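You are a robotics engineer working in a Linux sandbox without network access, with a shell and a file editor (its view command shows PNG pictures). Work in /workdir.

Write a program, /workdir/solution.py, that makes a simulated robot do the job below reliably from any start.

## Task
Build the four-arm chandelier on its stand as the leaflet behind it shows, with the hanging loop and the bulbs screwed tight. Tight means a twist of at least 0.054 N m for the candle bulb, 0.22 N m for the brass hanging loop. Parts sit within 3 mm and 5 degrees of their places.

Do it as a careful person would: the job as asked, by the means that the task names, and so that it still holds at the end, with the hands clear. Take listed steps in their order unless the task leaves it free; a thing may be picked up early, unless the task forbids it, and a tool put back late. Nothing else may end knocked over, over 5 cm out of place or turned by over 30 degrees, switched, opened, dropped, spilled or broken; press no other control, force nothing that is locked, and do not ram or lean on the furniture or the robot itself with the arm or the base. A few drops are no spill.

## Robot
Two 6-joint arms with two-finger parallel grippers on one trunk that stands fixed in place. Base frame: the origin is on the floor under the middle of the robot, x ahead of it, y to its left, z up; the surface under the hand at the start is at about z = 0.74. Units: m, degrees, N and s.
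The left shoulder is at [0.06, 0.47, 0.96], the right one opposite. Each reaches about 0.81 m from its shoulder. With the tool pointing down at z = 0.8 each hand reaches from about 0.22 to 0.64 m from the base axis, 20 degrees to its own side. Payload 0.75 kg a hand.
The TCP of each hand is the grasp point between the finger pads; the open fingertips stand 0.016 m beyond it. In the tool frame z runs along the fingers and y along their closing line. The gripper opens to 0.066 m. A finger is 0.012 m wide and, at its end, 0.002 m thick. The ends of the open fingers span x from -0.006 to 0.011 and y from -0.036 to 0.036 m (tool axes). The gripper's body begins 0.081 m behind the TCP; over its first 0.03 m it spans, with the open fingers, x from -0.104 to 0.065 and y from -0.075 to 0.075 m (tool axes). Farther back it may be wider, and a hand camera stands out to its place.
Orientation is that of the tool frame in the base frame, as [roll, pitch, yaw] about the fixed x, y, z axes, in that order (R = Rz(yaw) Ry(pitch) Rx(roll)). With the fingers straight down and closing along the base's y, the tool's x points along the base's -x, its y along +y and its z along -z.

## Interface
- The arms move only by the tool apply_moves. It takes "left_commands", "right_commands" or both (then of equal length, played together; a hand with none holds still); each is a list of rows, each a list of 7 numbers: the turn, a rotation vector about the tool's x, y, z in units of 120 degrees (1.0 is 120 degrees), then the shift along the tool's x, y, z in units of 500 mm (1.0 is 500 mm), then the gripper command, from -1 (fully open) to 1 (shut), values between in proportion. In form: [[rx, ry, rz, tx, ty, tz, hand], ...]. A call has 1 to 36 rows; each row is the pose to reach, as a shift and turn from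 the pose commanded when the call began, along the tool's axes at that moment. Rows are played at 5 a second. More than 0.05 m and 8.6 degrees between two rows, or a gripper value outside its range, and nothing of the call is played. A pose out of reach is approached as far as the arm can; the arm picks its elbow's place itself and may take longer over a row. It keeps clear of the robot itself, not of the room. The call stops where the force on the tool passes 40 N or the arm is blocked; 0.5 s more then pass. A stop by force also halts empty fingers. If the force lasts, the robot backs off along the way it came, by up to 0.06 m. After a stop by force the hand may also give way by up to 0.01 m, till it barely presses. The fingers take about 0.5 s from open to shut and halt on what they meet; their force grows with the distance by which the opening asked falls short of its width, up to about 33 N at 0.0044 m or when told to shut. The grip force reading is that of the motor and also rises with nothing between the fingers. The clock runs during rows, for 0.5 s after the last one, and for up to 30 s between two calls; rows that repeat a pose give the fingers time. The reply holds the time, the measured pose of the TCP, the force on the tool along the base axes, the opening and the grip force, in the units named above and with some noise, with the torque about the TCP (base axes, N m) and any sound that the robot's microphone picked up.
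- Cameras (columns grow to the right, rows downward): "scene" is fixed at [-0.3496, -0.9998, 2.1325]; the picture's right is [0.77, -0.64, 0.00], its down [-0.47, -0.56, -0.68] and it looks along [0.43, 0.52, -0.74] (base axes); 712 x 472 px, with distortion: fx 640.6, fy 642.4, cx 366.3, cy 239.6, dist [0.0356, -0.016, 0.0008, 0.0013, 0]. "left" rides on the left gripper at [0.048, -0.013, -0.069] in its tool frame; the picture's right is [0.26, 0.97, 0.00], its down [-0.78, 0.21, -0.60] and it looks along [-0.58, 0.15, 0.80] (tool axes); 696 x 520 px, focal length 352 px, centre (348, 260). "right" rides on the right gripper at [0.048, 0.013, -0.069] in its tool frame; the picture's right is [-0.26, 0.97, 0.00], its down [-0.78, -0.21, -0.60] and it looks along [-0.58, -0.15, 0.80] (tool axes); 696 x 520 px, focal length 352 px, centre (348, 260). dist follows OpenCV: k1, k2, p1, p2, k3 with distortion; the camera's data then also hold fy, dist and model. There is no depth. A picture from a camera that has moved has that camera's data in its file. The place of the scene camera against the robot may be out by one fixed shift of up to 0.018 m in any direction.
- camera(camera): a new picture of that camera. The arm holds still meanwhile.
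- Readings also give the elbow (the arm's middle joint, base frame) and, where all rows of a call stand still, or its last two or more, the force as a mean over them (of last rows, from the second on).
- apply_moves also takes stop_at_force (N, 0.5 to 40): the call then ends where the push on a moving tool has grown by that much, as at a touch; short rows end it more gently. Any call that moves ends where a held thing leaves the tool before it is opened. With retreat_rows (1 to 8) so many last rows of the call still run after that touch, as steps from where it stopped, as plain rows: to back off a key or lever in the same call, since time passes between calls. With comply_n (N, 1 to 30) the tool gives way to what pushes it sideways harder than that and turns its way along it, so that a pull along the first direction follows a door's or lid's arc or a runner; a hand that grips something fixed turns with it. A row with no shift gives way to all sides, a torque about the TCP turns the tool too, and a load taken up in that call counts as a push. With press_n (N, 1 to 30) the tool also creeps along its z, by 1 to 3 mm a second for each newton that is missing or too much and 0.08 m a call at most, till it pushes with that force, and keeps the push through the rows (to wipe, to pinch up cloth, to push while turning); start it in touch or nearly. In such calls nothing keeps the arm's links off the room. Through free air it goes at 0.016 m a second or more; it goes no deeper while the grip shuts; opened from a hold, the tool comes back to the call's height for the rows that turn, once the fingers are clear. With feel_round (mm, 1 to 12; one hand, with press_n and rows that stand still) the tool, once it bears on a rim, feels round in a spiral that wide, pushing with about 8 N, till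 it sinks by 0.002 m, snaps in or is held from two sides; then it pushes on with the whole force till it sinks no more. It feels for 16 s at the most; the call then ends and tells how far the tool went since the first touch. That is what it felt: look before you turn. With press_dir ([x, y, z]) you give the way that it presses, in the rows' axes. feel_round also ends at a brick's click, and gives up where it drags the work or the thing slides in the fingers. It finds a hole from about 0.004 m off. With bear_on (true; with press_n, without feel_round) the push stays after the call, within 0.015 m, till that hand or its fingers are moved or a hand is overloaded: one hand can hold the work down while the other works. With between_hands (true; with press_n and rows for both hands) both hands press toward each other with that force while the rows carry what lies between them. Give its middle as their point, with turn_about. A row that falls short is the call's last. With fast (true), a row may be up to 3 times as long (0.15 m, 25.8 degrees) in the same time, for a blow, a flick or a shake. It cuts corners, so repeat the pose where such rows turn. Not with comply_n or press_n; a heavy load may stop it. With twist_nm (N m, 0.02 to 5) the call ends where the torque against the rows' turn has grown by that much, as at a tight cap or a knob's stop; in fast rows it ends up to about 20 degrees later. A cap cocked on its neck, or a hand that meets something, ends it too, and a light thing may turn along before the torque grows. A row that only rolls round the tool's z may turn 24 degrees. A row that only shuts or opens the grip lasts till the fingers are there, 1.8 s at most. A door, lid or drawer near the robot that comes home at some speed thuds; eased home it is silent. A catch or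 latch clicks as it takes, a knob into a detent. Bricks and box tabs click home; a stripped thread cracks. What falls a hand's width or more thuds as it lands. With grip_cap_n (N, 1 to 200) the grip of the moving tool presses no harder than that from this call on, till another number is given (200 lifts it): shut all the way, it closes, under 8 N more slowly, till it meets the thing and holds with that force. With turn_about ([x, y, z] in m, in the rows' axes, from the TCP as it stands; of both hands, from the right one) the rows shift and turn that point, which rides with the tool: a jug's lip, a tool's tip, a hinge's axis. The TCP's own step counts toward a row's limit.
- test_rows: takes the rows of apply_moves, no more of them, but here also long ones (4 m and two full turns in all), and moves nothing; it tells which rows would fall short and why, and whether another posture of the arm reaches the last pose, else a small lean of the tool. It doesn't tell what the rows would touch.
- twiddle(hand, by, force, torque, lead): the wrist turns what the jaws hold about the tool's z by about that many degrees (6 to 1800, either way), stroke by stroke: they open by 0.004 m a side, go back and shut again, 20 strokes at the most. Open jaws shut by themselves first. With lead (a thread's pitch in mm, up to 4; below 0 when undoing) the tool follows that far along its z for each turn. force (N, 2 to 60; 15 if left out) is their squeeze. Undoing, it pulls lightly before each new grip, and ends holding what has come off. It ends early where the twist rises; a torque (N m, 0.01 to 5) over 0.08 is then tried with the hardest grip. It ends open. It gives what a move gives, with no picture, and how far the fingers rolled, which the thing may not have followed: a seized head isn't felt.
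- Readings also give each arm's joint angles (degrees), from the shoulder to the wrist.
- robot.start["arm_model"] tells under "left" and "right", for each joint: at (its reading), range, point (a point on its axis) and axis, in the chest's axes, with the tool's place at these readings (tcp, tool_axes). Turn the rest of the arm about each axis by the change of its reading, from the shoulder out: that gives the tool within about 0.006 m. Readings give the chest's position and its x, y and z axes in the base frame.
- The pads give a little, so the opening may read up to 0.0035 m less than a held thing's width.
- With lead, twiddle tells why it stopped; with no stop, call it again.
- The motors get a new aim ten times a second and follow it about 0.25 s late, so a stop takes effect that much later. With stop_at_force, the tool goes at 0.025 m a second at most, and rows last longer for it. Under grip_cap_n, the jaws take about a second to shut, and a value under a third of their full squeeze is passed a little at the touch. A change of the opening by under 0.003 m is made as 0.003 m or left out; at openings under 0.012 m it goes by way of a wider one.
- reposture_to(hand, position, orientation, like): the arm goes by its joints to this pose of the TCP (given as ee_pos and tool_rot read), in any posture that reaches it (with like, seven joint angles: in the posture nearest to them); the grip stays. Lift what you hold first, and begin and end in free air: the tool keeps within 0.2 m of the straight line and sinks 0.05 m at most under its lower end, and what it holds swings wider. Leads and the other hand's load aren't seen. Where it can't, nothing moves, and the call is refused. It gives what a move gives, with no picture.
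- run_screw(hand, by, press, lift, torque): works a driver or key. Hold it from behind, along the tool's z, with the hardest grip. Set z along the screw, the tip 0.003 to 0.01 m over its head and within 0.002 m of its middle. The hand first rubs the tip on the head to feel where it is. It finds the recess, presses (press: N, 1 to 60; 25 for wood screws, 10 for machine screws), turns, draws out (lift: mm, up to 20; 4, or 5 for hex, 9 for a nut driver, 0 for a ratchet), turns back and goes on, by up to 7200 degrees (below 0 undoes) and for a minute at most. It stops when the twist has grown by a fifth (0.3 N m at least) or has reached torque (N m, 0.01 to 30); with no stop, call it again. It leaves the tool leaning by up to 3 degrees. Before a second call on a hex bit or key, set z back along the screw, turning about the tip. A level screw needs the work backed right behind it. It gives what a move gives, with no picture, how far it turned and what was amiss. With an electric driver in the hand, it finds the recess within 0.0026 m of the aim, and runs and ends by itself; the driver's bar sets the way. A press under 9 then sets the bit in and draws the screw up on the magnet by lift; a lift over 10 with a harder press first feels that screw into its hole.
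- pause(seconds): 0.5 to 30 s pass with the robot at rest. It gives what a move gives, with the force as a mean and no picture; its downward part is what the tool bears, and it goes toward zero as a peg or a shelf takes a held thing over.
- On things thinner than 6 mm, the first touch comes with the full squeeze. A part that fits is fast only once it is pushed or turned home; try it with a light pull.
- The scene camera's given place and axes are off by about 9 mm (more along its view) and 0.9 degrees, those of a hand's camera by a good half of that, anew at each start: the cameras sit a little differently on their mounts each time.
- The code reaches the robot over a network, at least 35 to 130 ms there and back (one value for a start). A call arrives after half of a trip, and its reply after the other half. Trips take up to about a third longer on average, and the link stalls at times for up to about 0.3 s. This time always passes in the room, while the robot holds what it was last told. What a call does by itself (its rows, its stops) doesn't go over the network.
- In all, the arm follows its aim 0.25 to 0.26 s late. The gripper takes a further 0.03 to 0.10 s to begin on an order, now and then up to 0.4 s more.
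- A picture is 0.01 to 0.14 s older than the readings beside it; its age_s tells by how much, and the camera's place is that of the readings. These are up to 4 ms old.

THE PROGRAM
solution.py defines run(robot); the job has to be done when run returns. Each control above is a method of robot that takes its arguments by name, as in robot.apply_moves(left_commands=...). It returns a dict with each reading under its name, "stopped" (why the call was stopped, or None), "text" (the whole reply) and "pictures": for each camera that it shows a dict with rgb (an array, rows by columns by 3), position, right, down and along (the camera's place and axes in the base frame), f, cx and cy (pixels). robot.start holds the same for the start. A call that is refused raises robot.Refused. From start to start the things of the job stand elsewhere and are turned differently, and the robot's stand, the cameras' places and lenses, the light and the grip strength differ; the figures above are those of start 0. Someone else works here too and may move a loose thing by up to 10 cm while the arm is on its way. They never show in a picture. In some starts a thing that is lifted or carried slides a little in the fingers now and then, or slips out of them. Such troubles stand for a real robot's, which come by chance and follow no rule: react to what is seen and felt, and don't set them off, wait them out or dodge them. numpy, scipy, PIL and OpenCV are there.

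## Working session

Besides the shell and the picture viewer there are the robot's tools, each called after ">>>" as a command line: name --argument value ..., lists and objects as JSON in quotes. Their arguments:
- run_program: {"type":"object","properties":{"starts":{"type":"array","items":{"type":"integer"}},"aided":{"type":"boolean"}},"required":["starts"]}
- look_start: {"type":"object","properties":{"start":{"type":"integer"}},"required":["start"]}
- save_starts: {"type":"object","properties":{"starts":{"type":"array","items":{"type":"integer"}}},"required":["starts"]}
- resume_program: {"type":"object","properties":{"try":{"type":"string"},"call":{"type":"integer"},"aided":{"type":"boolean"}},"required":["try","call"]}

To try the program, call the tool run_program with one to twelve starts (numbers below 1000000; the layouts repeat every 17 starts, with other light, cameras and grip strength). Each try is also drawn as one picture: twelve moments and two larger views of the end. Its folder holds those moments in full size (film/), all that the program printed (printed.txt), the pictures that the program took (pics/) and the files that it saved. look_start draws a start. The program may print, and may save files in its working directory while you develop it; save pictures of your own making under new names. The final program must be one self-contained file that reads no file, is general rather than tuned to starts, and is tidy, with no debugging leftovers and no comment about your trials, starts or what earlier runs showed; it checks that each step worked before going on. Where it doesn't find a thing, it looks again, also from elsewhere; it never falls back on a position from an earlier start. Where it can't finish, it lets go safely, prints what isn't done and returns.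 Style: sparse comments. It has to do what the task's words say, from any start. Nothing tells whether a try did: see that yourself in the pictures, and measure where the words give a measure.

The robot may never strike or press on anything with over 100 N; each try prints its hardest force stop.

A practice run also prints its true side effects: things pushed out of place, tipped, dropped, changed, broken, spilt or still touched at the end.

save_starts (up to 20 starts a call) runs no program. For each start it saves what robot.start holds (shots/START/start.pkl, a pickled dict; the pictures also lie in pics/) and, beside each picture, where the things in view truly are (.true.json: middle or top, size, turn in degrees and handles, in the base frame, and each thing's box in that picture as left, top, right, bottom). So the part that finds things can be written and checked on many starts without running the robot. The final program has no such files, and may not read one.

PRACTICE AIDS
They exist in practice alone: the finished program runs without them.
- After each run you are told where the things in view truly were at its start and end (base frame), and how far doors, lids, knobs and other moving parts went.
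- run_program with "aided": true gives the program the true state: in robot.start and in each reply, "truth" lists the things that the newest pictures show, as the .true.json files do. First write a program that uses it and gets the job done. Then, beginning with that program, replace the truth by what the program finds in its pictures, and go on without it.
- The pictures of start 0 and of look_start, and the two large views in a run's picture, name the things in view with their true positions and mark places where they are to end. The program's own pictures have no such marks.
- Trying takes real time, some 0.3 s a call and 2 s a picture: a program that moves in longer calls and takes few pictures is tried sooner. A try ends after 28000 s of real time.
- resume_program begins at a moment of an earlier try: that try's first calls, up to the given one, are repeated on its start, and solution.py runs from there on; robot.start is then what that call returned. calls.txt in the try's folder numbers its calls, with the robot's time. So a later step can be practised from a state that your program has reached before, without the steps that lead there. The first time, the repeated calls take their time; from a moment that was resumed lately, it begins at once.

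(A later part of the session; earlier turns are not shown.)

View /workdir/tmp/m.jpg

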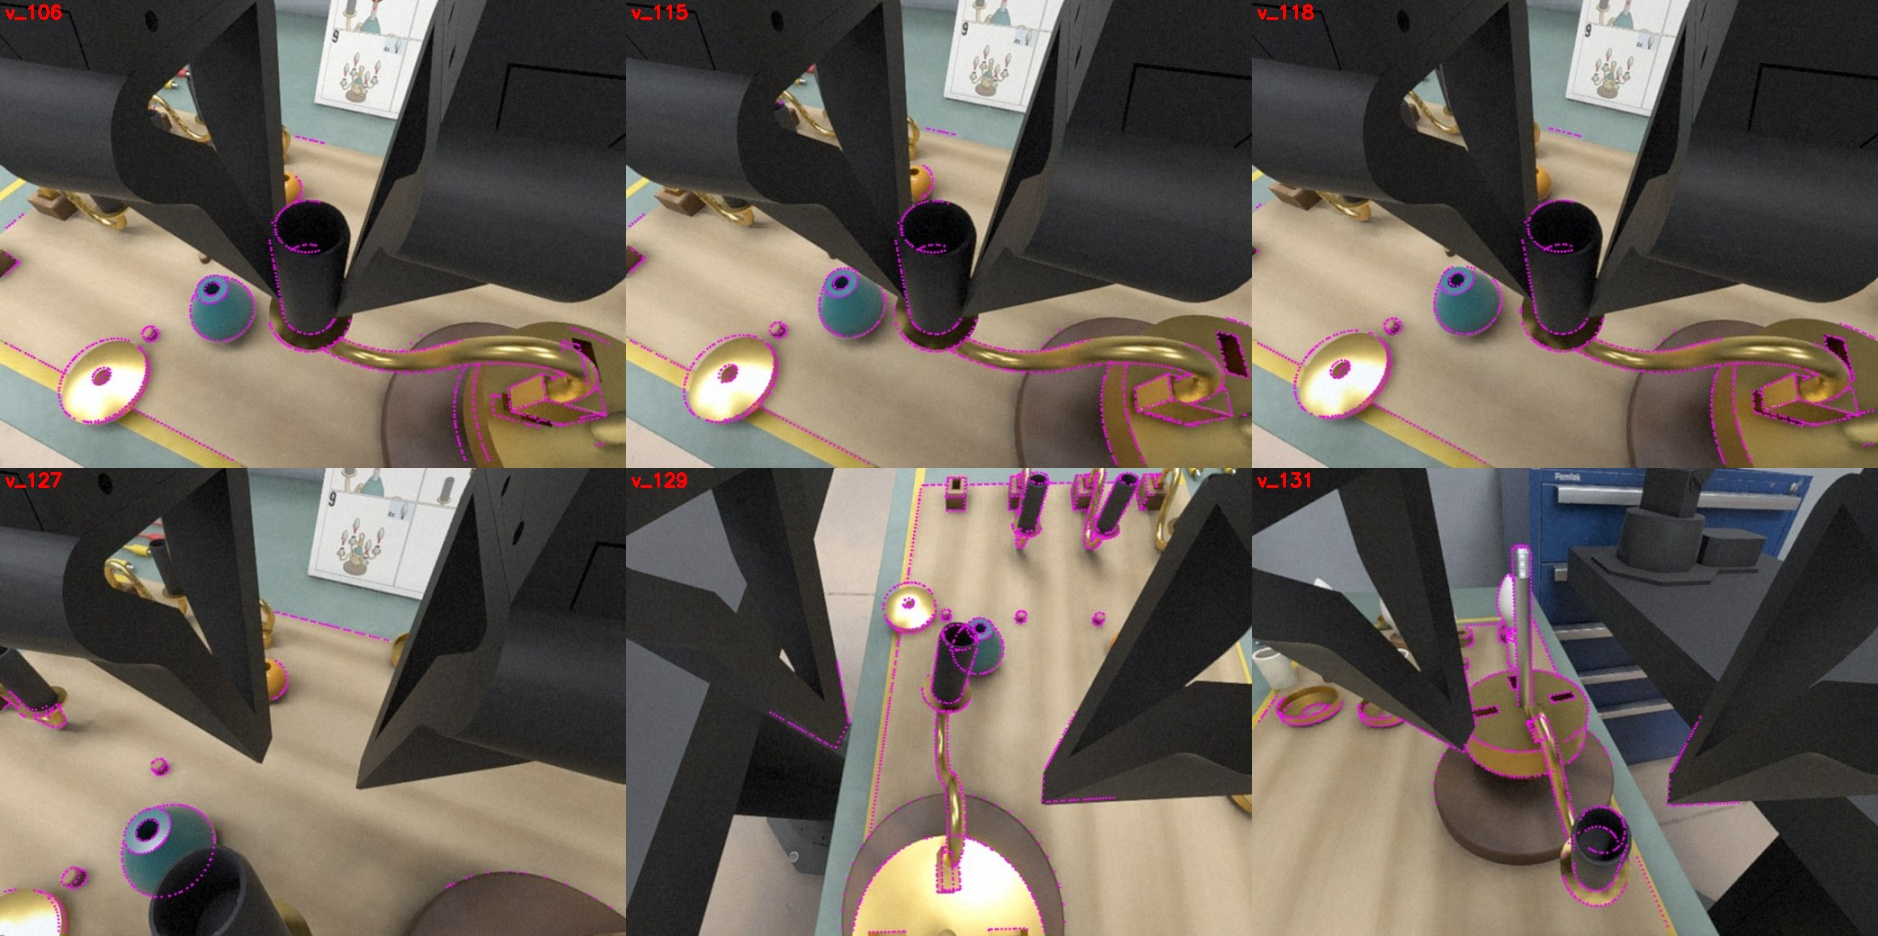

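```bash
cd /workdir; wc -l dev/s*.py dev/dev*.py; cat dev/s00_head.py dev/s10_solids.py dev/s15_parts.py dev/s20_kin.py
```

```text
    85 dev/s00_head.py
   201 dev/s10_solids.py
    62 dev/s15_parts.py
    40 dev/s20_kin.py
    95 dev/s30_pic.py
   336 dev/s40_world.py
   295 dev/s50_find.py
   141 dev/s60_hand.py
   211 dev/s70_plan.py
   307 dev/s80_job.py
   344 dev/s85_job.py
    57 dev/shapes_dev.py
    82 dev/devrun.py
    27 dev/devtools.py
  2283 total
"""Assembles the four-arm chandelier with two arms and their hand cameras."""
from collections import Counter
from functools import cached_property, lru_cache, partial, reduce
from itertools import islice, product, zip_longest

import cv2
import numpy as np
from scipy import ndimage
from scipy.interpolate import CubicSpline
from scipy.optimize import minimize
from scipy.spatial import ConvexHull, cKDTree
from scipy.spatial.transform import Rotation

DEBUG = False
MM = 0.001
DEG = np.pi / 180
UP = np.array([0.0, 0.0, 1.0])


# ---------------------------------------------------------------- poses

def about_axis(k, degrees):
    R, i, j = np.zeros(np.shape(degrees) + (3, 3)), (k + 1) % 3, (k + 2) % 3
    c, s = np.cos(np.multiply(degrees, DEG)), np.sin(np.multiply(degrees, DEG))
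    R[..., k, k], R[..., i, i], R[..., j, j], R[..., j, i], R[..., i, j] = 1, c, c, s, -s
    return R


rx, ry, rz = (partial(about_axis, k) for k in range(3))


def turn(vector):
    return cv2.Rodrigues(np.asarray(vector, float))[0]


def turn_vector(R):
    return Rotation.from_matrix(R).as_rotvec()


def pose(p=(0, 0, 0), R=np.eye(3)):
    T = np.zeros(np.broadcast_shapes(np.shape(p)[:-1], R.shape[:-2]) + (4, 4))
    T[..., :3, :3], T[..., :3, 3], T[..., 3, 3] = R, p, 1
    return T


def inv(T):
    return np.linalg.inv(T)


def apply(T, points):
    return points @ T[..., :3, :3].swapaxes(-1, -2) + (T[:3, 3] if T.ndim == 2 else T[..., None, :3, 3])


def nudged(T, twist):
    """T shifted by twist[:3] and turned about its own origin by twist[3:]."""
    return pose(T[..., :3, 3] + twist[:3], turn(twist[3:]) @ T[..., :3, :3])


def shifted(T, shift):
    return pose(T[..., :3, 3] + shift, T[..., :3, :3])


def twist_between(A, B):
    return np.r_[B[:3, 3] - A[:3, 3], turn_vector(B[:3, :3] @ A[:3, :3].T)]


def norm(v):
    return np.sqrt((v * v).sum(-1))


def unit(v):
    return v / np.maximum(norm(v), 1e-12)[..., None]


def heading(v):
    return np.arctan2(v[..., 1], v[..., 0]) / DEG


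def wrap(angle, period=360.0):
    return (angle + period / 2) % period - period / 2


def lean(T):
    return np.arccos(np.clip(T[..., 2, 2], -1, 1)) / DEG


# ---------------------------------------------------------------- solids

class Solid:
    """Surface points with normals; a point with a tangent lies on a sharp edge."""

    def __init__(self):
        self.points, self.normals, self.tangents = (np.zeros((0, 3)) for _ in range(3))
        self.links = np.zeros((0, 2), int)

    def add_sheet(self, points, normals):
        ids = len(self.points) + np.arange(points[..., 0].size).reshape(points.shape[:2])
        around = np.c_[ids.ravel(), np.roll(ids, 1, 1).ravel()]
        along = np.c_[ids[1:].ravel(), ids[:-1].ravel()]
        self.links = np.vstack([self.links, around, along])
        self.add_edge(points.reshape(-1, 3), normals.reshape(-1, 3), 0)

    def add_edge(self, points, normals, tangents):
        self.points = np.vstack([self.points, points])
        self.normals = np.vstack([self.normals, np.broadcast_to(normals, points.shape)])
        self.tangents = np.vstack([self.tangents, np.broadcast_to(tangents, points.shape)])

    @cached_property
    def corners(self):
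        return np.array(list(product(*zip(self.points.min(0), self.points.max(0)))))


class Lathe(Solid):
    """A profile of (radius, height) in mm, from below outward and up, turned about z."""
    CELL, MARGIN = 0.25 * MM, 40 * MM

    def __init__(self, *strokes, at=(0, 0, 0), hidden=()):
        super().__init__()
        self.at = np.array(at) * MM
        curves = [self.curve(np.array(s, float) * MM) for s in strokes]
        self.outline = np.vstack([c[0] for c in curves])
        for k, (line, normal) in enumerate(curves):
            if np.ptp(line[:, 1]) > 0.5 * MM and line[:, 0].max() > 0:
                ring = self.ring(48)
                self.add_sheet(self.spun(line, ring) + self.at, self.spun(normal, ring))
            following = curves[(k + 1) % len(curves)][1][0]
            if line[-1, 0] > MM and normal[-1] @ following < 0.9 and k not in hidden:
                ring = self.ring(int(line[-1, 0] * 6500) + 16)
                self.add_edge(self.spun(line[-1:], ring)[0] + self.at,
                              self.spun(unit(normal[-1:] + following), ring)[0], np.cross(UP, ring))
        self.table = None

    @staticmethod
    def curve(knots):
        s = np.r_[0, np.cumsum(norm(np.diff(knots, axis=0)))]
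        t = np.linspace(0, s[-1], int(s[-1] / MM) + 2)
        spline = CubicSpline(s, knots)
        return spline(t), unit(spline(t, 1))[:, ::-1] * [1, -1]

    @staticmethod
    def ring(count):
        a = np.arange(count) * 2 * np.pi / count
        return np.c_[np.cos(a), np.sin(a), 0 * a]

    @staticmethod
    def spun(line, ring):
        return line[:, None, :1] * ring + line[:, None, 1:] * UP

    def distance(self, X):
        if self.table is None:
            self.low = np.array([self.outline[:, 0].max(), 0]) * -1 + [0, self.outline[:, 1].min()] - self.MARGIN
            size = ((self.outline.max(0) + self.MARGIN - self.low) / self.CELL).astype(int)
            inside = np.zeros(size[::-1], np.uint8)
            for mirror in (1, -1):
                corners = (self.outline * [mirror, 1] - self.low) / self.CELL
                cv2.fillPoly(inside, [np.round(corners).astype(np.int32)], 1)
            outer, inner = (cv2.distanceTransform(m, cv2.DIST_L2, 5) for m in (1 - inside, inside))
            self.table = (outer - inner + 0.5).T * self.CELL
        X = X - self.at
        return lookup(self.table, self.low, self.CELL, np.hypot(X[..., 0], X[..., 1]), X[..., 2])


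class Tube(Solid):
    """A round bar bent through (x, z) points in mm."""
    CELL, MARGIN = 0.5 * MM, 40 * MM

    def __init__(self, knots, radius):
        super().__init__()
        self.radius = radius * MM
        self.line, across = Lathe.curve(np.array(knots, float) * MM)
        ring = Lathe.ring(20)
        normals = np.insert(across, 1, 0, 1)[:, None] * ring[:, :1] + ring[:, 1:2] * [0, 1, 0]
        self.add_sheet(np.insert(self.line, 1, 0, 1)[:, None] + normals * self.radius, normals)
        self.table = None

    def distance(self, X):
        if self.table is None:
            self.low = self.line.min(0) - self.MARGIN
            size = ((self.line.max(0) + self.MARGIN - self.low) / self.CELL).astype(int)
            grid = np.indices(size).transpose(1, 2, 0) * self.CELL + self.low
            self.table = cKDTree(self.line).query(grid)[0]
        return np.hypot(lookup(self.table, self.low, self.CELL, X[..., 0], X[..., 2]), X[..., 1]) - self.radius


class Box(Solid):
    """A box between two corners in mm; a flat one is only an outline drawn on a surface."""

    def __init__(self, low, high, yaw=0.0, step=1.0, hollow=False):
        super().__init__()
        low, high = np.array(low) * MM, np.array(high) * MM
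        self.middle, self.half, self.R = (low + high) / 2, (high - low) / 2, rz(yaw)
        self.flat = self.half[2] == 0
        for axis in range(2 if self.flat else 3):
            count = int(2 * self.half[axis] / (step * MM)) + 1
            along = ((np.arange(count) + 0.5) / count * 2 - 1)[:, None] * self.half * np.eye(3)[axis]
            for signs in ((1, 1), (-1, 1), (1, -1), (-1, -1))[:2 if self.flat else 4]:
                side = np.insert(signs, axis, 0)
                normal = unit(side * [1.0, 1.0, 0.0 if self.flat else 1.0]) * (-1 if hollow else 1)
                self.add_edge((self.middle + side * self.half + along) @ self.R.T, self.R @ normal, self.R[:, axis])

    def distance(self, X):
        if self.flat:
            return np.ones(X.shape[:-1])
        d = np.abs(X @ self.R - self.middle) - self.half
        return norm(np.maximum(d, 0)) + np.minimum(d.max(-1), 0)


class Wedge(Solid):
    """A tapering bar between two rectangles (x0, x1, y0, y1, z) in mm; only its outline shows."""

    def __init__(self, *ends):
        super().__init__()
        base, tip = (np.array([(a, c, z), (b, c, z), (b, d, z), (a, d, z)]) * MM for a, b, c, d, z in ends)
        rims = [np.linspace(c, np.roll(c, -1, 0), 6).transpose(1, 0, 2).reshape(-1, 3) for c in (base, tip)]
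        faces = unit(np.cross(np.roll(base, -1, 0) - base, tip - base)).repeat(6, 0)
        self.add_sheet(np.vstack([np.linspace(*rims, 24), [rims[1]]]), np.vstack([[faces] * 24, [faces * 0 + UP]]))

    def distance(self, X):
        return np.ones(X.shape[:-1])


def lookup(table, low, cell, a, b):
    i, j = (a - low[0]) / cell, (b - low[1]) / cell
    ic, jc = np.clip(i, 0, table.shape[0] - 1), np.clip(j, 0, table.shape[1] - 1)
    near = table[(ic + 0.5).astype(int), (jc + 0.5).astype(int)]
    beyond = np.hypot(i - ic, j - jc) * cell
    return np.where(beyond > 0, np.hypot(near, beyond), near)


def farthest(points, count):
    """So many of the points, spread evenly."""
    chosen, gaps = [], norm(points - points.mean(0)) + 1
    for _ in range(count):
        chosen.append(gaps.argmax())
        gaps = np.minimum(gaps, norm(points - points[chosen[-1]]))
    return points[chosen]


class Shape:
    def __init__(self, *solids):
        self.solids = solids
        self.points, self.normals, self.tangents = (
            np.vstack([getattr(s, name) for s in solids]) for name in ("points", "normals", "tangents"))
        starts = np.cumsum([0] + [len(s.points) for s in solids])
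        self.links = np.vstack([s.links + k for s, k in zip(solids, starts)])
        self.sharp = np.flatnonzero(norm(self.tangents) > 0)
        self.low, self.high = self.points.min(0), self.points.max(0)
        self.middle = (self.low + self.high) / 2
        self.reach = norm(self.points - self.middle).max()

    def distance(self, X):
        return np.min([s.distance(X) for s in self.solids], axis=0)

    @cached_property
    def skin(self):
        """Points about 3 mm apart all over the surface."""
        sheets = []
        for solid in self.solids:
            box = zip(solid.points.min(0) - 2 * MM, solid.points.max(0) + 3 * MM)
            X = np.mgrid[tuple(slice(a, b, 3 * MM) for a, b in box)].reshape(3, -1).T
            X = X[np.abs(solid.distance(X)) < 1.7 * MM]
            slope = np.transpose([solid.distance(X + d) - solid.distance(X - d) for d in np.eye(3) * 0.6 * MM])
            sheets.append(X - unit(slope) * solid.distance(X)[:, None])
        return np.vstack(sheets)

    @cached_property
    def hull(self):
        return farthest(self.points[ConvexHull(self.points).vertices], 150)

    @cached_property
    def studs(self):
        return farthest(self.skin, 50)

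    def contour(self, eye):
        """Points of the outline and of sharp edges as seen from eye, with normals across the view."""
        facing = ((eye - self.points) * self.normals).sum(1)
        i, j = self.links[facing[self.links[:, 0]] * facing[self.links[:, 1]] < 0].T
        w = (facing[i] / (facing[i] - facing[j]))[:, None]
        smooth = self.points[i] * (1 - w) + self.points[j] * w
        across = np.cross(self.tangents[self.sharp], unit(eye - self.points[self.sharp]))
        clear = norm(across) > 0.3
        k, across = self.sharp[clear], unit(across[clear])
        across *= np.where((across * self.normals[k]).sum(1) < 0, -1, 1)[:, None]
        return (np.vstack([smooth, self.points[k]]),
                np.vstack([unit(self.normals[i] * (1 - w) + self.normals[j] * w), across]))



# ---------------------------------------------------------------- the parts, in mm, each standing on z = 0

def chain(*corners):
    return list(zip(corners, corners[1:]))


def post(radius, height, at):
    return Lathe(*chain((0, 0), (radius, 0), (radius, height), (0, height)), at=at)


def bush(inner, outer, height, at=(0, 0, 0)):
    return Lathe(*chain((inner, 0), (outer, 0), (outer, height), (inner, height), (inner, 0)), at=at)


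COLUMNS = (-112.5, -37.5, 37.5, 112.5)
SHAPES = {
    "tray": Shape(
        Box((-159, -390, -12), (159, 390, 0), step=3),
        *[Box((x - 10.5, 343, 0), (x + 10.5, 377, 17)) for x in COLUMNS],
        *[post(4.6, 7, (x, 185, 0)) for x in COLUMNS],
        *[post(9.4, 10.2, (x, -265, 0)) for x in COLUMNS],
        *[bush(7.6, 18, 14.5, (x, -335.3, 0)) for x in COLUMNS]),
    "body": Shape(
        Lathe(*chain((0, 0), (76, 0), (76, 14)), [(76, 14), (75, 16.7), (72.5, 17.7)],
              *chain((72.5, 17.7), (17.4, 17.7), (11, 35.5)), [(11, 35.5), (30, 45.5), (46.1, 62.7)],
              *chain((46.1, 62.7), (46.1, 87.3), (4.9, 87.3), (4.9, 191), (3, 193), (0, 193)), hidden=(0, 3, 4, 7, 8)),
        *[Box((20, -4.05, 87.3), (38.1, 4.05, 87.3), yaw, hollow=True) for yaw in (0, 90, 180, 270)]),
    "arm": Shape(
        Box((-9, -4.2, 0), (9, 4.2, 23.3)),
        Tube([(3.9, 22), (4.5, 30.1), (8, 40.1), (20.6, 48.4), (32.4, 42.8), (41, 29.9), (48.6, 14.8),
              (63.1, 4.2), (78.5, 6), (89.6, 18), (91.1, 37)], 3.8),
        Lathe(*chain((0, 36.5), (14.2, 36.5), (14.2, 38.4), (9.2, 38.4), (9.2, 80), (8.2, 83.4), (7.5, 83.4),
                     (7.5, 65), (0, 65)), at=(91.1, 0, 0), hidden=(3, 4, 7))),
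    "plate": Shape(Lathe(*chain((5.3, 0), (26.4, 0), (26.4, 7.5)), [(26.4, 7.5), (16, 10.3), (5.3, 12)],
                         [(5.3, 12), (5.3, 0)])),
    "baluster": Shape(Lathe([(5, 0), (9, 0)], [(9, 0), (17.4, 7), (22.8, 18), (21.2, 29), (15.3, 42), (10.4, 52)],
                            *chain((10.4, 52), (5, 52), (5, 0)))),
    "bead": Shape(Lathe([(5, 0), (8.2, 0)], [(8.2, 0), (14.1, 6), (16.85, 15), (14.1, 24), (8.2, 30)],
                        *chain((8.2, 30), (5, 30), (5, 0)), hidden=(0, 1))),
    "loop": Shape(
        Lathe(*chain((0, 0), (13.1, 0), (13.1, 13)), [(13.1, 13), (8.9, 16.7), (0, 18)], hidden=(1,)),
        Tube([(14.8 * np.sin(a), 32.3 - 14.8 * np.cos(a)) for a in np.linspace(0, 2 * np.pi, 13)], 3.6)),
    "pan": Shape(Lathe(*chain((10, 0), (14.1, 0), (27, 6.4), (27, 15), (25.4, 15), (25.4, 6.6), (10, 1.8), (10, 0)),
                       hidden=(0,))),
    "sleeve": Shape(bush(10.1, 13.55, 40)),
    "bulb": Shape(Lathe(*chain((0, 0), (6.6, 0), (6.6, 18.4), (7.9, 18.4)),
                        [(7.9, 18.4), (11.4, 29), (16.3, 41), (17.8, 54), (15.6, 68), (11, 81), (5.3, 91), (0, 96.8)],
                        hidden=(1,))),
}
FINGERTIP = Shape(Wedge((-8.7, 12.9, 1.55, 10.1, -6), (-1.5, 8.3, -0.25, 1.25, 15.8)))
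LEAFLET = Box((0, -210, 0), (100, 210, 295), step=50)
TABLE, TRAY = 0.740, 0.752
COUNTS = {"body": 1, "arm": 4, "plate": 1, "baluster": 1, "bead": 1, "loop": 1, "pan": 4, "sleeve": 4, "bulb": 4}
SYMMETRY = {"body": 90, "arm": 360, "loop": 180}
PAINT = {"body": "body", "arm": "arm", "plate": "brass", "baluster": "teal", "bead": "amber", "loop": "brass",
         "pan": "brass", "sleeve": "ivory", "bulb": "white"}
CORE = {"body": (0, 0, 70), "arm": (91.1, 0, 55), "plate": (12, 0, 8), "baluster": (0, 0, 22), "bead": (0, 0, 15),
        "loop": (0, 0, 9), "pan": (18, 0, 7), "sleeve": (0, 0, 20), "bulb": (0, 0, 55)}
LYING = {"body": [], "arm": [rx(90), rx(-90)], "plate": [rx(180)], "baluster": [rx(90)], "bead": [rx(90)],
         "loop": [rx(100)], "pan": [rx(180)], "sleeve": [rx(90)], "bulb": [rx(80)]}

# ---------------------------------------------------------------- the arm's geometry

SHOULDER = {"left": np.array([0.06, 0.47, 0.96]), "right": np.array([0.06, -0.47, 0.96])}
MIRROR = {"left": -1.0, "right": 1.0}
UPPER_ARM, FOREARM, HAND = np.array([0.0595, 0.0, 0.3]), 0.3, 0.1997
DOWN = np.diag([-1.0, 1.0, -1.0])
OPEN = 0.066
JOINTS = np.array([[-100, -60, 21, -150, 20, -162], [140, 66, 141, 150, 122, 162]])


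def elbow(side, q):
    return SHOULDER[side] + rz(MIRROR[side] * q[..., 0]) @ ry(q[..., 1]) @ UPPER_ARM


def forward(side, q):
    m = MIRROR[side]
    fore = rz(m * q[..., 0]) @ ry(q[..., 1] + q[..., 2])
    R = fore @ rz(m * q[..., 3]) @ ry(q[..., 4]) @ rz(m * q[..., 5])
    return pose(elbow(side, q) + fore[..., 2] * FOREARM + R[..., 2] * HAND, R)


def inverse(side, T):
    """Joint angles for poses of the tool; out of reach, those of the stretched arm."""
    m, upper = MIRROR[side], norm(UPPER_ARM)
    wrist = T[..., :3, 3] - T[..., :3, 2] * HAND - SHOULDER[side]
    cosine = np.clip((norm(wrist) ** 2 - upper ** 2 - FOREARM ** 2) / (2 * upper * FOREARM), -1, 1)
    bend, crank, swing = np.arccos(cosine), np.arctan2(UPPER_ARM[0], UPPER_ARM[2]), heading(wrist)
    pitch = (np.arctan2(norm(wrist[..., :2]), wrist[..., 2]) - crank
             - np.arctan2(FOREARM * np.sin(bend), upper + FOREARM * cosine)) / DEG
    bend = (bend + crank) / DEG
    M = (rz(swing) @ ry(pitch + bend)).swapaxes(-1, -2) @ T[..., :3, :3]
    return np.stack([m * swing, pitch, bend, m * heading(M[..., 2]), lean(M), m * heading(M[..., 2, :2] * [-1, 1])], -1)


def strain(q):
    """How awkward postures are; infinite beyond the joints' ranges."""
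    slack = np.minimum(q - JOINTS[0], JOINTS[1] - q)
    cost = (np.clip(1 - slack / [20, 6, 20, 70, 18, 30], 0, 1) ** 2).sum(-1)
    return np.where(slack.min(-1) < 0, np.inf, cost)
```

```bash
cd /workdir; cat dev/s30_pic.py dev/s40_world.py
```

```text
# ---------------------------------------------------------------- pictures

def finger_distance(X, width):
    """Distance from points in the tool frame to the two wedge-shaped fingers."""
    back = 0.016 - X[..., 2]
    across = np.abs(X[..., 1]) - width / 2
    thick = np.minimum(0.0013 + 0.41 * back, 0.024)
    ahead = X[..., 0] - np.minimum(0.0083 + 0.21 * back + 0.5 * (back - 0.035).clip(0), 0.03)
    behind = -X[..., 0] - np.minimum(0.0015 + 0.33 * back, 0.026)
    return np.max([-back, -across, (across - thick) * 0.93, ahead * 0.9, behind * 0.95], axis=0)


class Picture:
    def __init__(self, data):
        self.rgb = data["rgb"]
        self.f, self.centre = data["f"], np.array([data["cx"], data["cy"]]) - 0.5
        self.size = np.array(self.rgb.shape[1::-1])
        image = cv2.GaussianBlur(self.rgb.astype(np.float32), (0, 0), 0.7)
        r, g, b = image.transpose(2, 0, 1)
        self.channels = np.dstack([(r + g + b) / 3, 1.2 * (r - g), 1.2 * ((r + g) / 2 - b)])
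        self.gap_maps = None

    def gaps(self, u, normal):
        """Distance in pixels to the nearest edge that runs across each normal."""
        if self.gap_maps is None:
            gain = 1 / np.sqrt(self.channels[..., :1] + 25) / 8
            dx, dy = (cv2.Sobel(self.channels, cv2.CV_32F, *d) * gain for d in ((1, 0), (0, 1)))
            xx, xy, yy = (dx * dx).sum(2), (dx * dy).sum(2), (dy * dy).sum(2)
            angle, strength = np.arctan2(2 * xy, xx - yy) / 2, np.sqrt(xx + yy) * 100
            edges = cv2.Canny((strength * np.cos(angle)).astype(np.int16), (strength * np.sin(angle)).astype(np.int16),
                              30, 55, L2gradient=True) > 0
            blanks = (~edges | (np.abs(wrap(angle / DEG - 15 * k, 180)) > 17) for k in range(12))
            self.gap_maps = np.array([cv2.convertScaleAbs(cv2.distanceTransform(b.astype(np.uint8), cv2.DIST_L2, 3), alpha=4)
                                      for b in blanks])
        bins = np.round(np.arctan2(normal[..., 1], normal[..., 0]) / DEG / 15).astype(int) % 12
        at = (np.clip(u, 0, self.size - 1) + 0.5).astype(int)
        return np.where(self.holds(u, 0), self.gap_maps[bins, at[..., 1], at[..., 0]] / 4, 99)

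    def project(self, camera, X):
        Y = (X - camera[:3, 3]) @ camera[:3, :3]
        return Y[..., :2] / np.maximum(Y[..., 2:], 1e-3) * self.f + self.centre, Y[..., 2]

    def holds(self, u, margin=4):
        return ((u > margin) & (u < self.size - 1 - margin)).all(-1)

    def sample(self, image, u):
        u = u.astype(np.float32)
        return cv2.remap(image, u[..., 0], u[..., 1], cv2.INTER_LINEAR, borderMode=cv2.BORDER_REPLICATE)

    def edges_near(self, u, normal, width):
        """Offset and weight of the best edge along each normal, within about width pixels."""
        radius = int(max(3, np.ceil(2.5 * width)))
        steps = np.arange(-2 * radius - 2, 2 * radius + 3) / 2
        line = u[:, None] + steps[:, None] * normal[:, None]
        side = normal[:, None, ::-1] * [1, -1]
        colour = sum(self.sample(self.channels, line + k * side) for k in (-1.5, 0, 1.5)) / 3
        strength = norm(colour[:, 4:] - colour[:, :-4]) / np.sqrt(colour[:, 2:-2, 0].clip(0) + 25) / 2
        before, here, after, steps = strength[:, :-2], strength[:, 1:-1], strength[:, 2:], steps[3:-3]
        merit = ((here >= after) & (here > before)) * np.minimum(here, 3) * np.exp(-0.5 * (steps / width) ** 2)
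        best = np.arange(len(u)), merit.argmax(1)
        found = (merit[best] > 0) & self.holds(u, 2)
        between = (after - before)[best] / np.maximum((2 * here - before - after)[best], 1e-6) / 4
        return steps[best[1]] + between * found, np.clip(here[best] - 0.25, 0, 1) * found


def hidden(points, eye, blockers):
    """Marches from each point to the eye; blockers are distance functions."""
    span = norm(eye - points)
    way = (eye - points) / span[:, None]
    gone = np.full(len(points), 1.2 * MM)
    blocked = np.zeros(len(points), bool)
    active = np.arange(len(points))
    for step in range(40):
        X = points[active] + way[active] * gone[active, None]
        d = np.min([distance(X) for distance in blockers], axis=0)
        blocked[active] = d < -0.35 * MM
        gone[active] += np.maximum(d, (0.8 + 0.1 * step) * MM)
        active = active[~blocked[active] & (gone[active] < span[active] - 0.01)]
        if not len(active):
            break
    return blocked


def spaced(u, normal, cell):
    """Indices that keep one point per cell and direction."""
    direction = np.round(np.arctan2(normal[:, 1], normal[:, 0]) / (np.pi / 2)).astype(int) % 4
    cells = (u // cell).astype(int)
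    return np.unique((cells[:, 0] * 1000 + cells[:, 1]) * 4 + direction, return_index=True)[1]


def placed(shape, T):
    back = inv(T)
    return lambda X: shape.distance(apply(back, X))



# ---------------------------------------------------------------- estimation

def spread(shift, angle):
    """Standard deviations of a twist from mm and degrees, each one number or three."""
    return np.r_[np.broadcast_to(shift, 3) * MM, np.broadcast_to(angle, 3) * DEG]


def about(point, R=np.eye(3)):
    """Maps a twist about a point, along axes R, to the same motion about the base's origin."""
    return np.block([[R, np.cross(point, R, axisb=0, axisc=0)], [np.zeros((3, 3)), R]])


class Belief:
    """One Gaussian over the errors of both arms and the poses of all things."""
    SIZE = 200

    def __init__(self):
        self.cov = np.zeros((self.SIZE, self.SIZE))
        self.members = []

    def join(self, member, count):
        first = sum(len(m.ids) for m in self.members)
        self.members.append(member)
        return np.arange(first, first + count)

    def blur(self, ids, deviations, keep=1.0):
        self.cov[ids] *= keep
        self.cov[:, ids] *= keep
        self.cov[ids, ids] += np.square(deviations)

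    def saved(self):
        return [m.value for m in self.members]

    def move(self, saved, change):
        for member, value in zip(self.members, saved):
            member.value = member.changed(value, change[member.ids])


class Thing:
    """A pose in the frame of its parent: the base (None), a hand or another thing."""
    changed = staticmethod(nudged)

    def __init__(self, belief, kind):
        self.belief, self.kind, self.shape = belief, kind, SHAPES[kind]
        self.ids = belief.join(self, 6)
        self.parent, self.value = None, np.eye(4)
        self.known, self.last, self.confirmed = False, None, False

    def put(self, T, deviations, parent=None):
        self.parent, self.value, self.known = parent, T, True
        self.belief.blur(self.ids, deviations, keep=0)

    def loosen(self, deviations, pivot=None):
        """Allows for a shift and a turn about a point of the parent's frame."""
        A = about(np.zeros(3) if pivot is None else pivot - self.value[:3, 3]) * deviations
        self.belief.cov[np.ix_(self.ids, self.ids)] += A @ A.T

    def lose(self):
        self.last, self.known = self.middle(), False

    def pose(self):
        return self.parent.pose() @ self.value if self.parent else self.value

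    def jacobian(self):
        J = self.parent.jacobian().copy() if self.parent else np.zeros((6, Belief.SIZE))
        J[:, self.ids] = about(self.pose()[:3, 3], self.parent.pose()[:3, :3] if self.parent else np.eye(3))
        return J

    def attach(self, parent):
        """Changes the parent and keeps both the pose and what is known about it."""
        T, J = self.pose(), self.jacobian()
        self.parent, self.value = parent, inv(parent.pose()) @ T if parent else T
        new = self.jacobian()
        own = new[:, self.ids].copy()
        new[:, self.ids] = 0
        A = np.eye(Belief.SIZE)
        A[self.ids] = np.linalg.solve(own, J - new)
        self.belief.cov = A @ self.belief.cov @ A.T

    def middle(self):
        return apply(self.pose(), self.shape.middle)


class Limb:
    """Where a hand truly is: offsets of the joints, the base and the camera, and a slack that fades as it moves."""
    changed = staticmethod(np.add)
    SLACK = spread(0.5, 0.1)
    PRIOR = np.r_[0.8, 0.8, 0.8, 3.0, 2.0, 1.5, spread((5, 4, 3), 0.4), spread(5, 0.25), SLACK]

    def __init__(self, belief, side):
        self.belief, self.side = belief, side
        self.ids, self.value = belief.join(self, 24), np.zeros(24)
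        belief.blur(self.ids, self.PRIOR)
        self.mount = pose((0.0477, 0.0126 * MIRROR[side], -0.0694), rz(90 + 14.85 * MIRROR[side]) @ rx(-36.6))
        self.q, self.width, self.q_seen = np.zeros(6), OPEN, np.zeros(6)
        self.cached = None, None

    def base(self, value):
        return nudged(pose(SHOULDER[self.side]), value[6:12]) @ pose(-SHOULDER[self.side])

    def pose(self, q=None, value=None):
        q, value = self.q if q is None else q, self.value if value is None else value
        return nudged(self.base(value) @ forward(self.side, q + value[:6]), value[18:])

    def joints_for(self, T):
        return inverse(self.side, inv(self.base(self.value)) @ nudged(T, -self.value[18:])) - self.value[:6]

    def camera(self, q=None):
        return self.pose(q) @ self.lens()

    def lens(self):
        return nudged(self.mount, self.value[12:18])

    def jacobian(self):
        if not np.array_equal(self.cached[0], self.q):
            T, J = self.pose(), np.zeros((6, Belief.SIZE))
            J[:, self.ids] = about(T[:3, 3]) @ np.array(
                [twist_between(T, self.pose(value=self.value + step)) for step in np.eye(24) * 1e-4]).T / 1e-4
            self.cached = self.q, J
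        return self.cached[1]

    def camera_jacobian(self):
        J = self.jacobian().copy()
        J[:, self.ids[12:18]] = about(self.camera()[:3, 3], self.pose()[:3, :3])
        return J

    def fade(self):
        keep = np.exp(-norm(self.q - self.q_seen) / 25 - 0.02)
        self.value = np.r_[self.value[:18], self.value[18:] * keep]
        self.belief.blur(self.ids[18:], self.SLACK * np.sqrt(1 - keep ** 2), keep)
        self.belief.blur(self.ids[:18], self.PRIOR[:18] * 0.006)
        self.q_seen = self.q


class Finger:
    kind, shape = "finger", FINGERTIP

    def __init__(self, hand, sign):
        self.hand, self.sign = hand, sign

    def pose(self):
        return self.hand.pose() @ pose((0, self.sign * self.hand.width / 2, 0), np.diag([1, self.sign, 1]))

    def jacobian(self):
        return self.hand.jacobian()


class View(Picture):
    def __init__(self, hand, data):
        super().__init__(data)
        axes = Rotation.from_matrix(np.array([data["right"], data["down"], data["along"]]).T).as_matrix()
        self.hand, self.width = hand, hand.width
        self.q = inverse(hand.side, pose(data["position"], axes) @ inv(hand.mount))

    def camera(self):
        return self.hand.camera(self.q)

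    def fingers(self):
        back = inv(self.hand.pose(self.q))
        return lambda X: finger_distance(apply(back, X), self.width) - 0.8 * MM


class Outline:
    """The visible edges of a shape in one view, kept in the shape's own frame."""

    def __init__(self, view, shape, T, others, camera=None, cell=4):
        self.view = view
        camera = view.camera() if camera is None else camera
        eye = camera[:3, 3]
        self.points, self.normals = shape.contour(apply(inv(T), eye))
        X, u, n, _ = self.seen(camera, T)
        inside = np.flatnonzero(view.holds(u) & ((X - eye) @ camera[:3, 2] > 0.02))
        keep = inside[spaced(u[inside], n[inside], cell)]
        self.whole = len(keep) * len(u) / max(len(inside), 1)
        if len(keep):
            rays = X[keep] - eye
            blockers = [] if shape is FINGERTIP else [view.fingers(), placed(shape, T)]
            for other in others:
                to = other.middle() - eye
                if (norm(rays * np.clip(rays @ to / (rays * rays).sum(1), 0, 1)[:, None] - to) < other.shape.reach).any():
                    blockers.append(placed(other.shape, other.pose()))
            keep = keep[~hidden(X[keep], eye, blockers)] if blockers else keep
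        self.points, self.normals = self.points[keep], self.normals[keep]

    def __len__(self):
        return len(self.points)

    def seen(self, camera, T):
        """Points, pixels, normals in the picture, and how far each edge moves per twist of the shape."""
        X, M = apply(T, self.points), self.normals @ T[:3, :3].T
        u, depth = self.view.project(camera, X)
        across = M @ camera[:3, :2]
        slope = M * (self.view.f / np.maximum(depth, 0.01) / np.maximum(norm(across), 0.1))[:, None]
        return X, u, unit(across), np.hstack([slope, np.cross(X, slope)])

    def measure(self, camera, T, width):
        """Rows, offsets and weights of the edges found within about width pixels."""
        _, u, n, rows = self.seen(camera, T)
        offsets, weights = self.view.edges_near(u, n, width)
        noise = 0.35 ** 2 + (0.12 * MM * norm(rows[:, :3])) ** 2 + (width - 1) ** 2 / 4
        weights = weights / (1 + (1.5 * offsets / width) ** 2) ** 2 / noise
        return rows, offsets, weights / (3 + len(u) / 60)

    def support(self, camera, T):
        """The share of the outline that lies on edges of the picture."""
        _, u, n, rows = self.seen(camera, T)
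        offsets, weights = self.view.edges_near(u, n, 1.5)
        width = np.hypot(0.9, 0.25 * MM * norm(rows[:, :3]))
        return np.mean(np.minimum(2 * weights, 1) * np.exp(-0.5 * (offsets / width) ** 2))


def search(view, camera, X, n, cov, extra=None, count=500):
    """The twist, drawn from cov, that lays the points X best on edges; a cross-entropy search."""
    rng = np.random.default_rng(0)
    pick = rng.permutation(len(X))[:200]
    X, n = X[pick], n[pick]
    scales, axes = np.linalg.eigh(cov)
    basis = axes * np.sqrt(scales.clip(0))
    mean, root = np.zeros(6), np.eye(6) * 1.2
    for _ in range(8):
        draws = mean + rng.normal(size=(count, 6)) @ root.T
        draws[0] = mean
        twists = draws @ basis.T
        centre = X.mean(0)
        shifts = twists[:, :3] + np.cross(twists[:, 3:], centre) + centre
        turns = Rotation.from_rotvec(twists[:, 3:]).as_matrix().transpose(0, 2, 1)
        u = view.project(camera, (X - centre) @ turns + shifts[:, None])[0]
        width = np.clip(0.45 * np.median(norm(u.std(0))), 1.5, 12)
        score = np.exp(-0.5 * (view.gaps(u, n) / width) ** 2).mean(1) - 0.003 * (draws ** 2).sum(1)
        if extra:
            score += extra(lambda Y: view.project(camera, (Y - centre) @ turns + shifts[:, None])[0])
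        best = draws[np.argsort(-score)[:count // 35]]
        mean, root = best[:4].mean(0), np.linalg.cholesky(0.8 * np.cov(best.T) + 0.15 * root @ root.T)
    return basis @ mean


class World:
    def __init__(self):
        self.belief = Belief()
        self.tray = Thing(self.belief, "tray")
        self.parts = [Thing(self.belief, kind) for kind, count in COUNTS.items() for _ in range(count)]
        self.body, self.leaflet = self.parts[0], None

    def things(self, *but):
        return [t for t in [self.tray] + self.parts if t.known and t not in but]

    def tray_edge(self, X):
        """How far points lie within the tray's nearest edge, and the way out over it."""
        local = apply(inv(self.tray.pose()), X)[..., :2]
        depth = self.tray.shape.high[:2] - np.abs(local)
        return depth.min(-1), (np.sign(local) * (depth == depth.min(-1)[..., None])) @ self.tray.pose()[:3, :2].T

    def ground(self, X):
        local = apply(inv(self.tray.pose()), X)[..., :2]
        return np.where((np.abs(local) < self.tray.shape.high[:2]).all(-1), TRAY, TABLE)

    def absorb(self, view, hint=None):
        """Corrects the belief by one picture; gives the support of each thing that shows in it."""
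        hand, belief = view.hand, self.belief
        now, (hand.q, hand.width) = (hand.q, hand.width), (view.q, view.width)
        hand.fade()
        saved, cov, tries = belief.saved(), belief.cov, []
        for doubt in (0, 0.25):
            belief.move(saved, np.zeros(Belief.SIZE))
            belief.cov = cov.copy()
            belief.blur(hand.ids[:12], hand.PRIOR[:12] * doubt)
            support = self.correct(view, hint)
            sizes = {t: len(view.outlines[t]) for t in support if t.kind != "finger" and t.parent is not hand}
            agreement = sum(n * support[t] for t, n in sizes.items()) / max(sum(sizes.values()), 1)
            tries.append((agreement - doubt / 4, belief.saved(), belief.cov, support))
            if agreement > 0.55 or sum(sizes.values()) < 100:
                break
        _, saved, belief.cov, support = max(tries, key=lambda entry: entry[0])
        belief.move(saved, np.zeros(Belief.SIZE))
        view.over_tray = inv(self.tray.pose()) @ view.camera()
        hand.q, hand.width = now
        return support

    def correct(self, view, extra):
        hand, belief = view.hand, self.belief
        saved, change = belief.saved(), np.zeros(Belief.SIZE)
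        cov = belief.cov.copy()
        things = self.things()
        if hand.width > 0.06:
            things += [Finger(hand, 1), Finger(hand, -1)]

        def outline(thing):
            others = [] if thing.kind == "finger" else self.things(thing)
            return Outline(view, thing.shape, thing.pose(), others)

        outlines = {t: o for t in things for o in [outline(t)] if len(o) >= 10}
        relative = {t: t.jacobian() - hand.camera_jacobian() for t in things}

        def doubt(thing):
            rows = outlines[thing].seen(hand.camera(), thing.pose())[3]
            return np.sqrt(np.mean((rows @ relative[thing] @ cov @ relative[thing].T * rows).sum(1)))

        def align(group, extra=None):
            nonlocal change, cov
            J = relative[group[0]]
            X, n = (np.vstack(v) for v in zip(*[outlines[t].seen(hand.camera(), t.pose())[:3:2] for t in group]))
            S = J @ cov @ J.T
            twist = search(view, hand.camera(), X, n, S, extra, 3000 if extra else 500)
            gain = cov @ J.T @ np.linalg.pinv(S, 1e-12)
            change, cov = change + gain @ twist, cov - 0.999 * gain @ J @ cov
            belief.move(saved, change)

        fingers = [t for t in outlines if t.kind == "finger"]
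        steady = [t for t in outlines if t.kind != "finger" and t.parent is not hand
                  and np.trace(cov[np.ix_(t.ids[:3], t.ids[:3])]) < (2 * MM) ** 2 or t is self.tray]
        for group, hint in [(fingers, None), (steady, extra)] + [([t], None) for t in outlines if t not in fingers + steady]:
            if group and max(map(doubt, group)) > 2.5:
                align(group, hint)
                outlines.update({t: o for t in group for o in [outline(t)] if len(o) >= 10})

        used = dict(outlines)
        for width in (3, 2.5, 2, 1.5, 1.3, 1.3):
            camera = hand.camera()
            H, b = np.zeros_like(cov), np.zeros(Belief.SIZE)
            for thing, edges in used.items():
                rows, offsets, weights = edges.measure(camera, thing.pose(), width)
                J = relative[thing]
                information = rows.T @ (rows * weights[:, None])
                H += J.T @ information @ J
                b += J.T @ (rows.T @ (weights * offsets) + information @ J @ change)
            cov = np.linalg.solve(np.eye(Belief.SIZE) + belief.cov @ H, belief.cov)
            change = cov @ b
            belief.move(saved, change)
            if width < 2:
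                support = {t: o.support(hand.camera(), t.pose()) for t, o in outlines.items()}
                used = {t: o for t, o in outlines.items() if support[t] > 0.3}
        belief.cov = (cov + cov.T) / 2
        view.outlines = outlines
        return {t: s for t, s in support.items() if len(outlines[t]) > 25}
```

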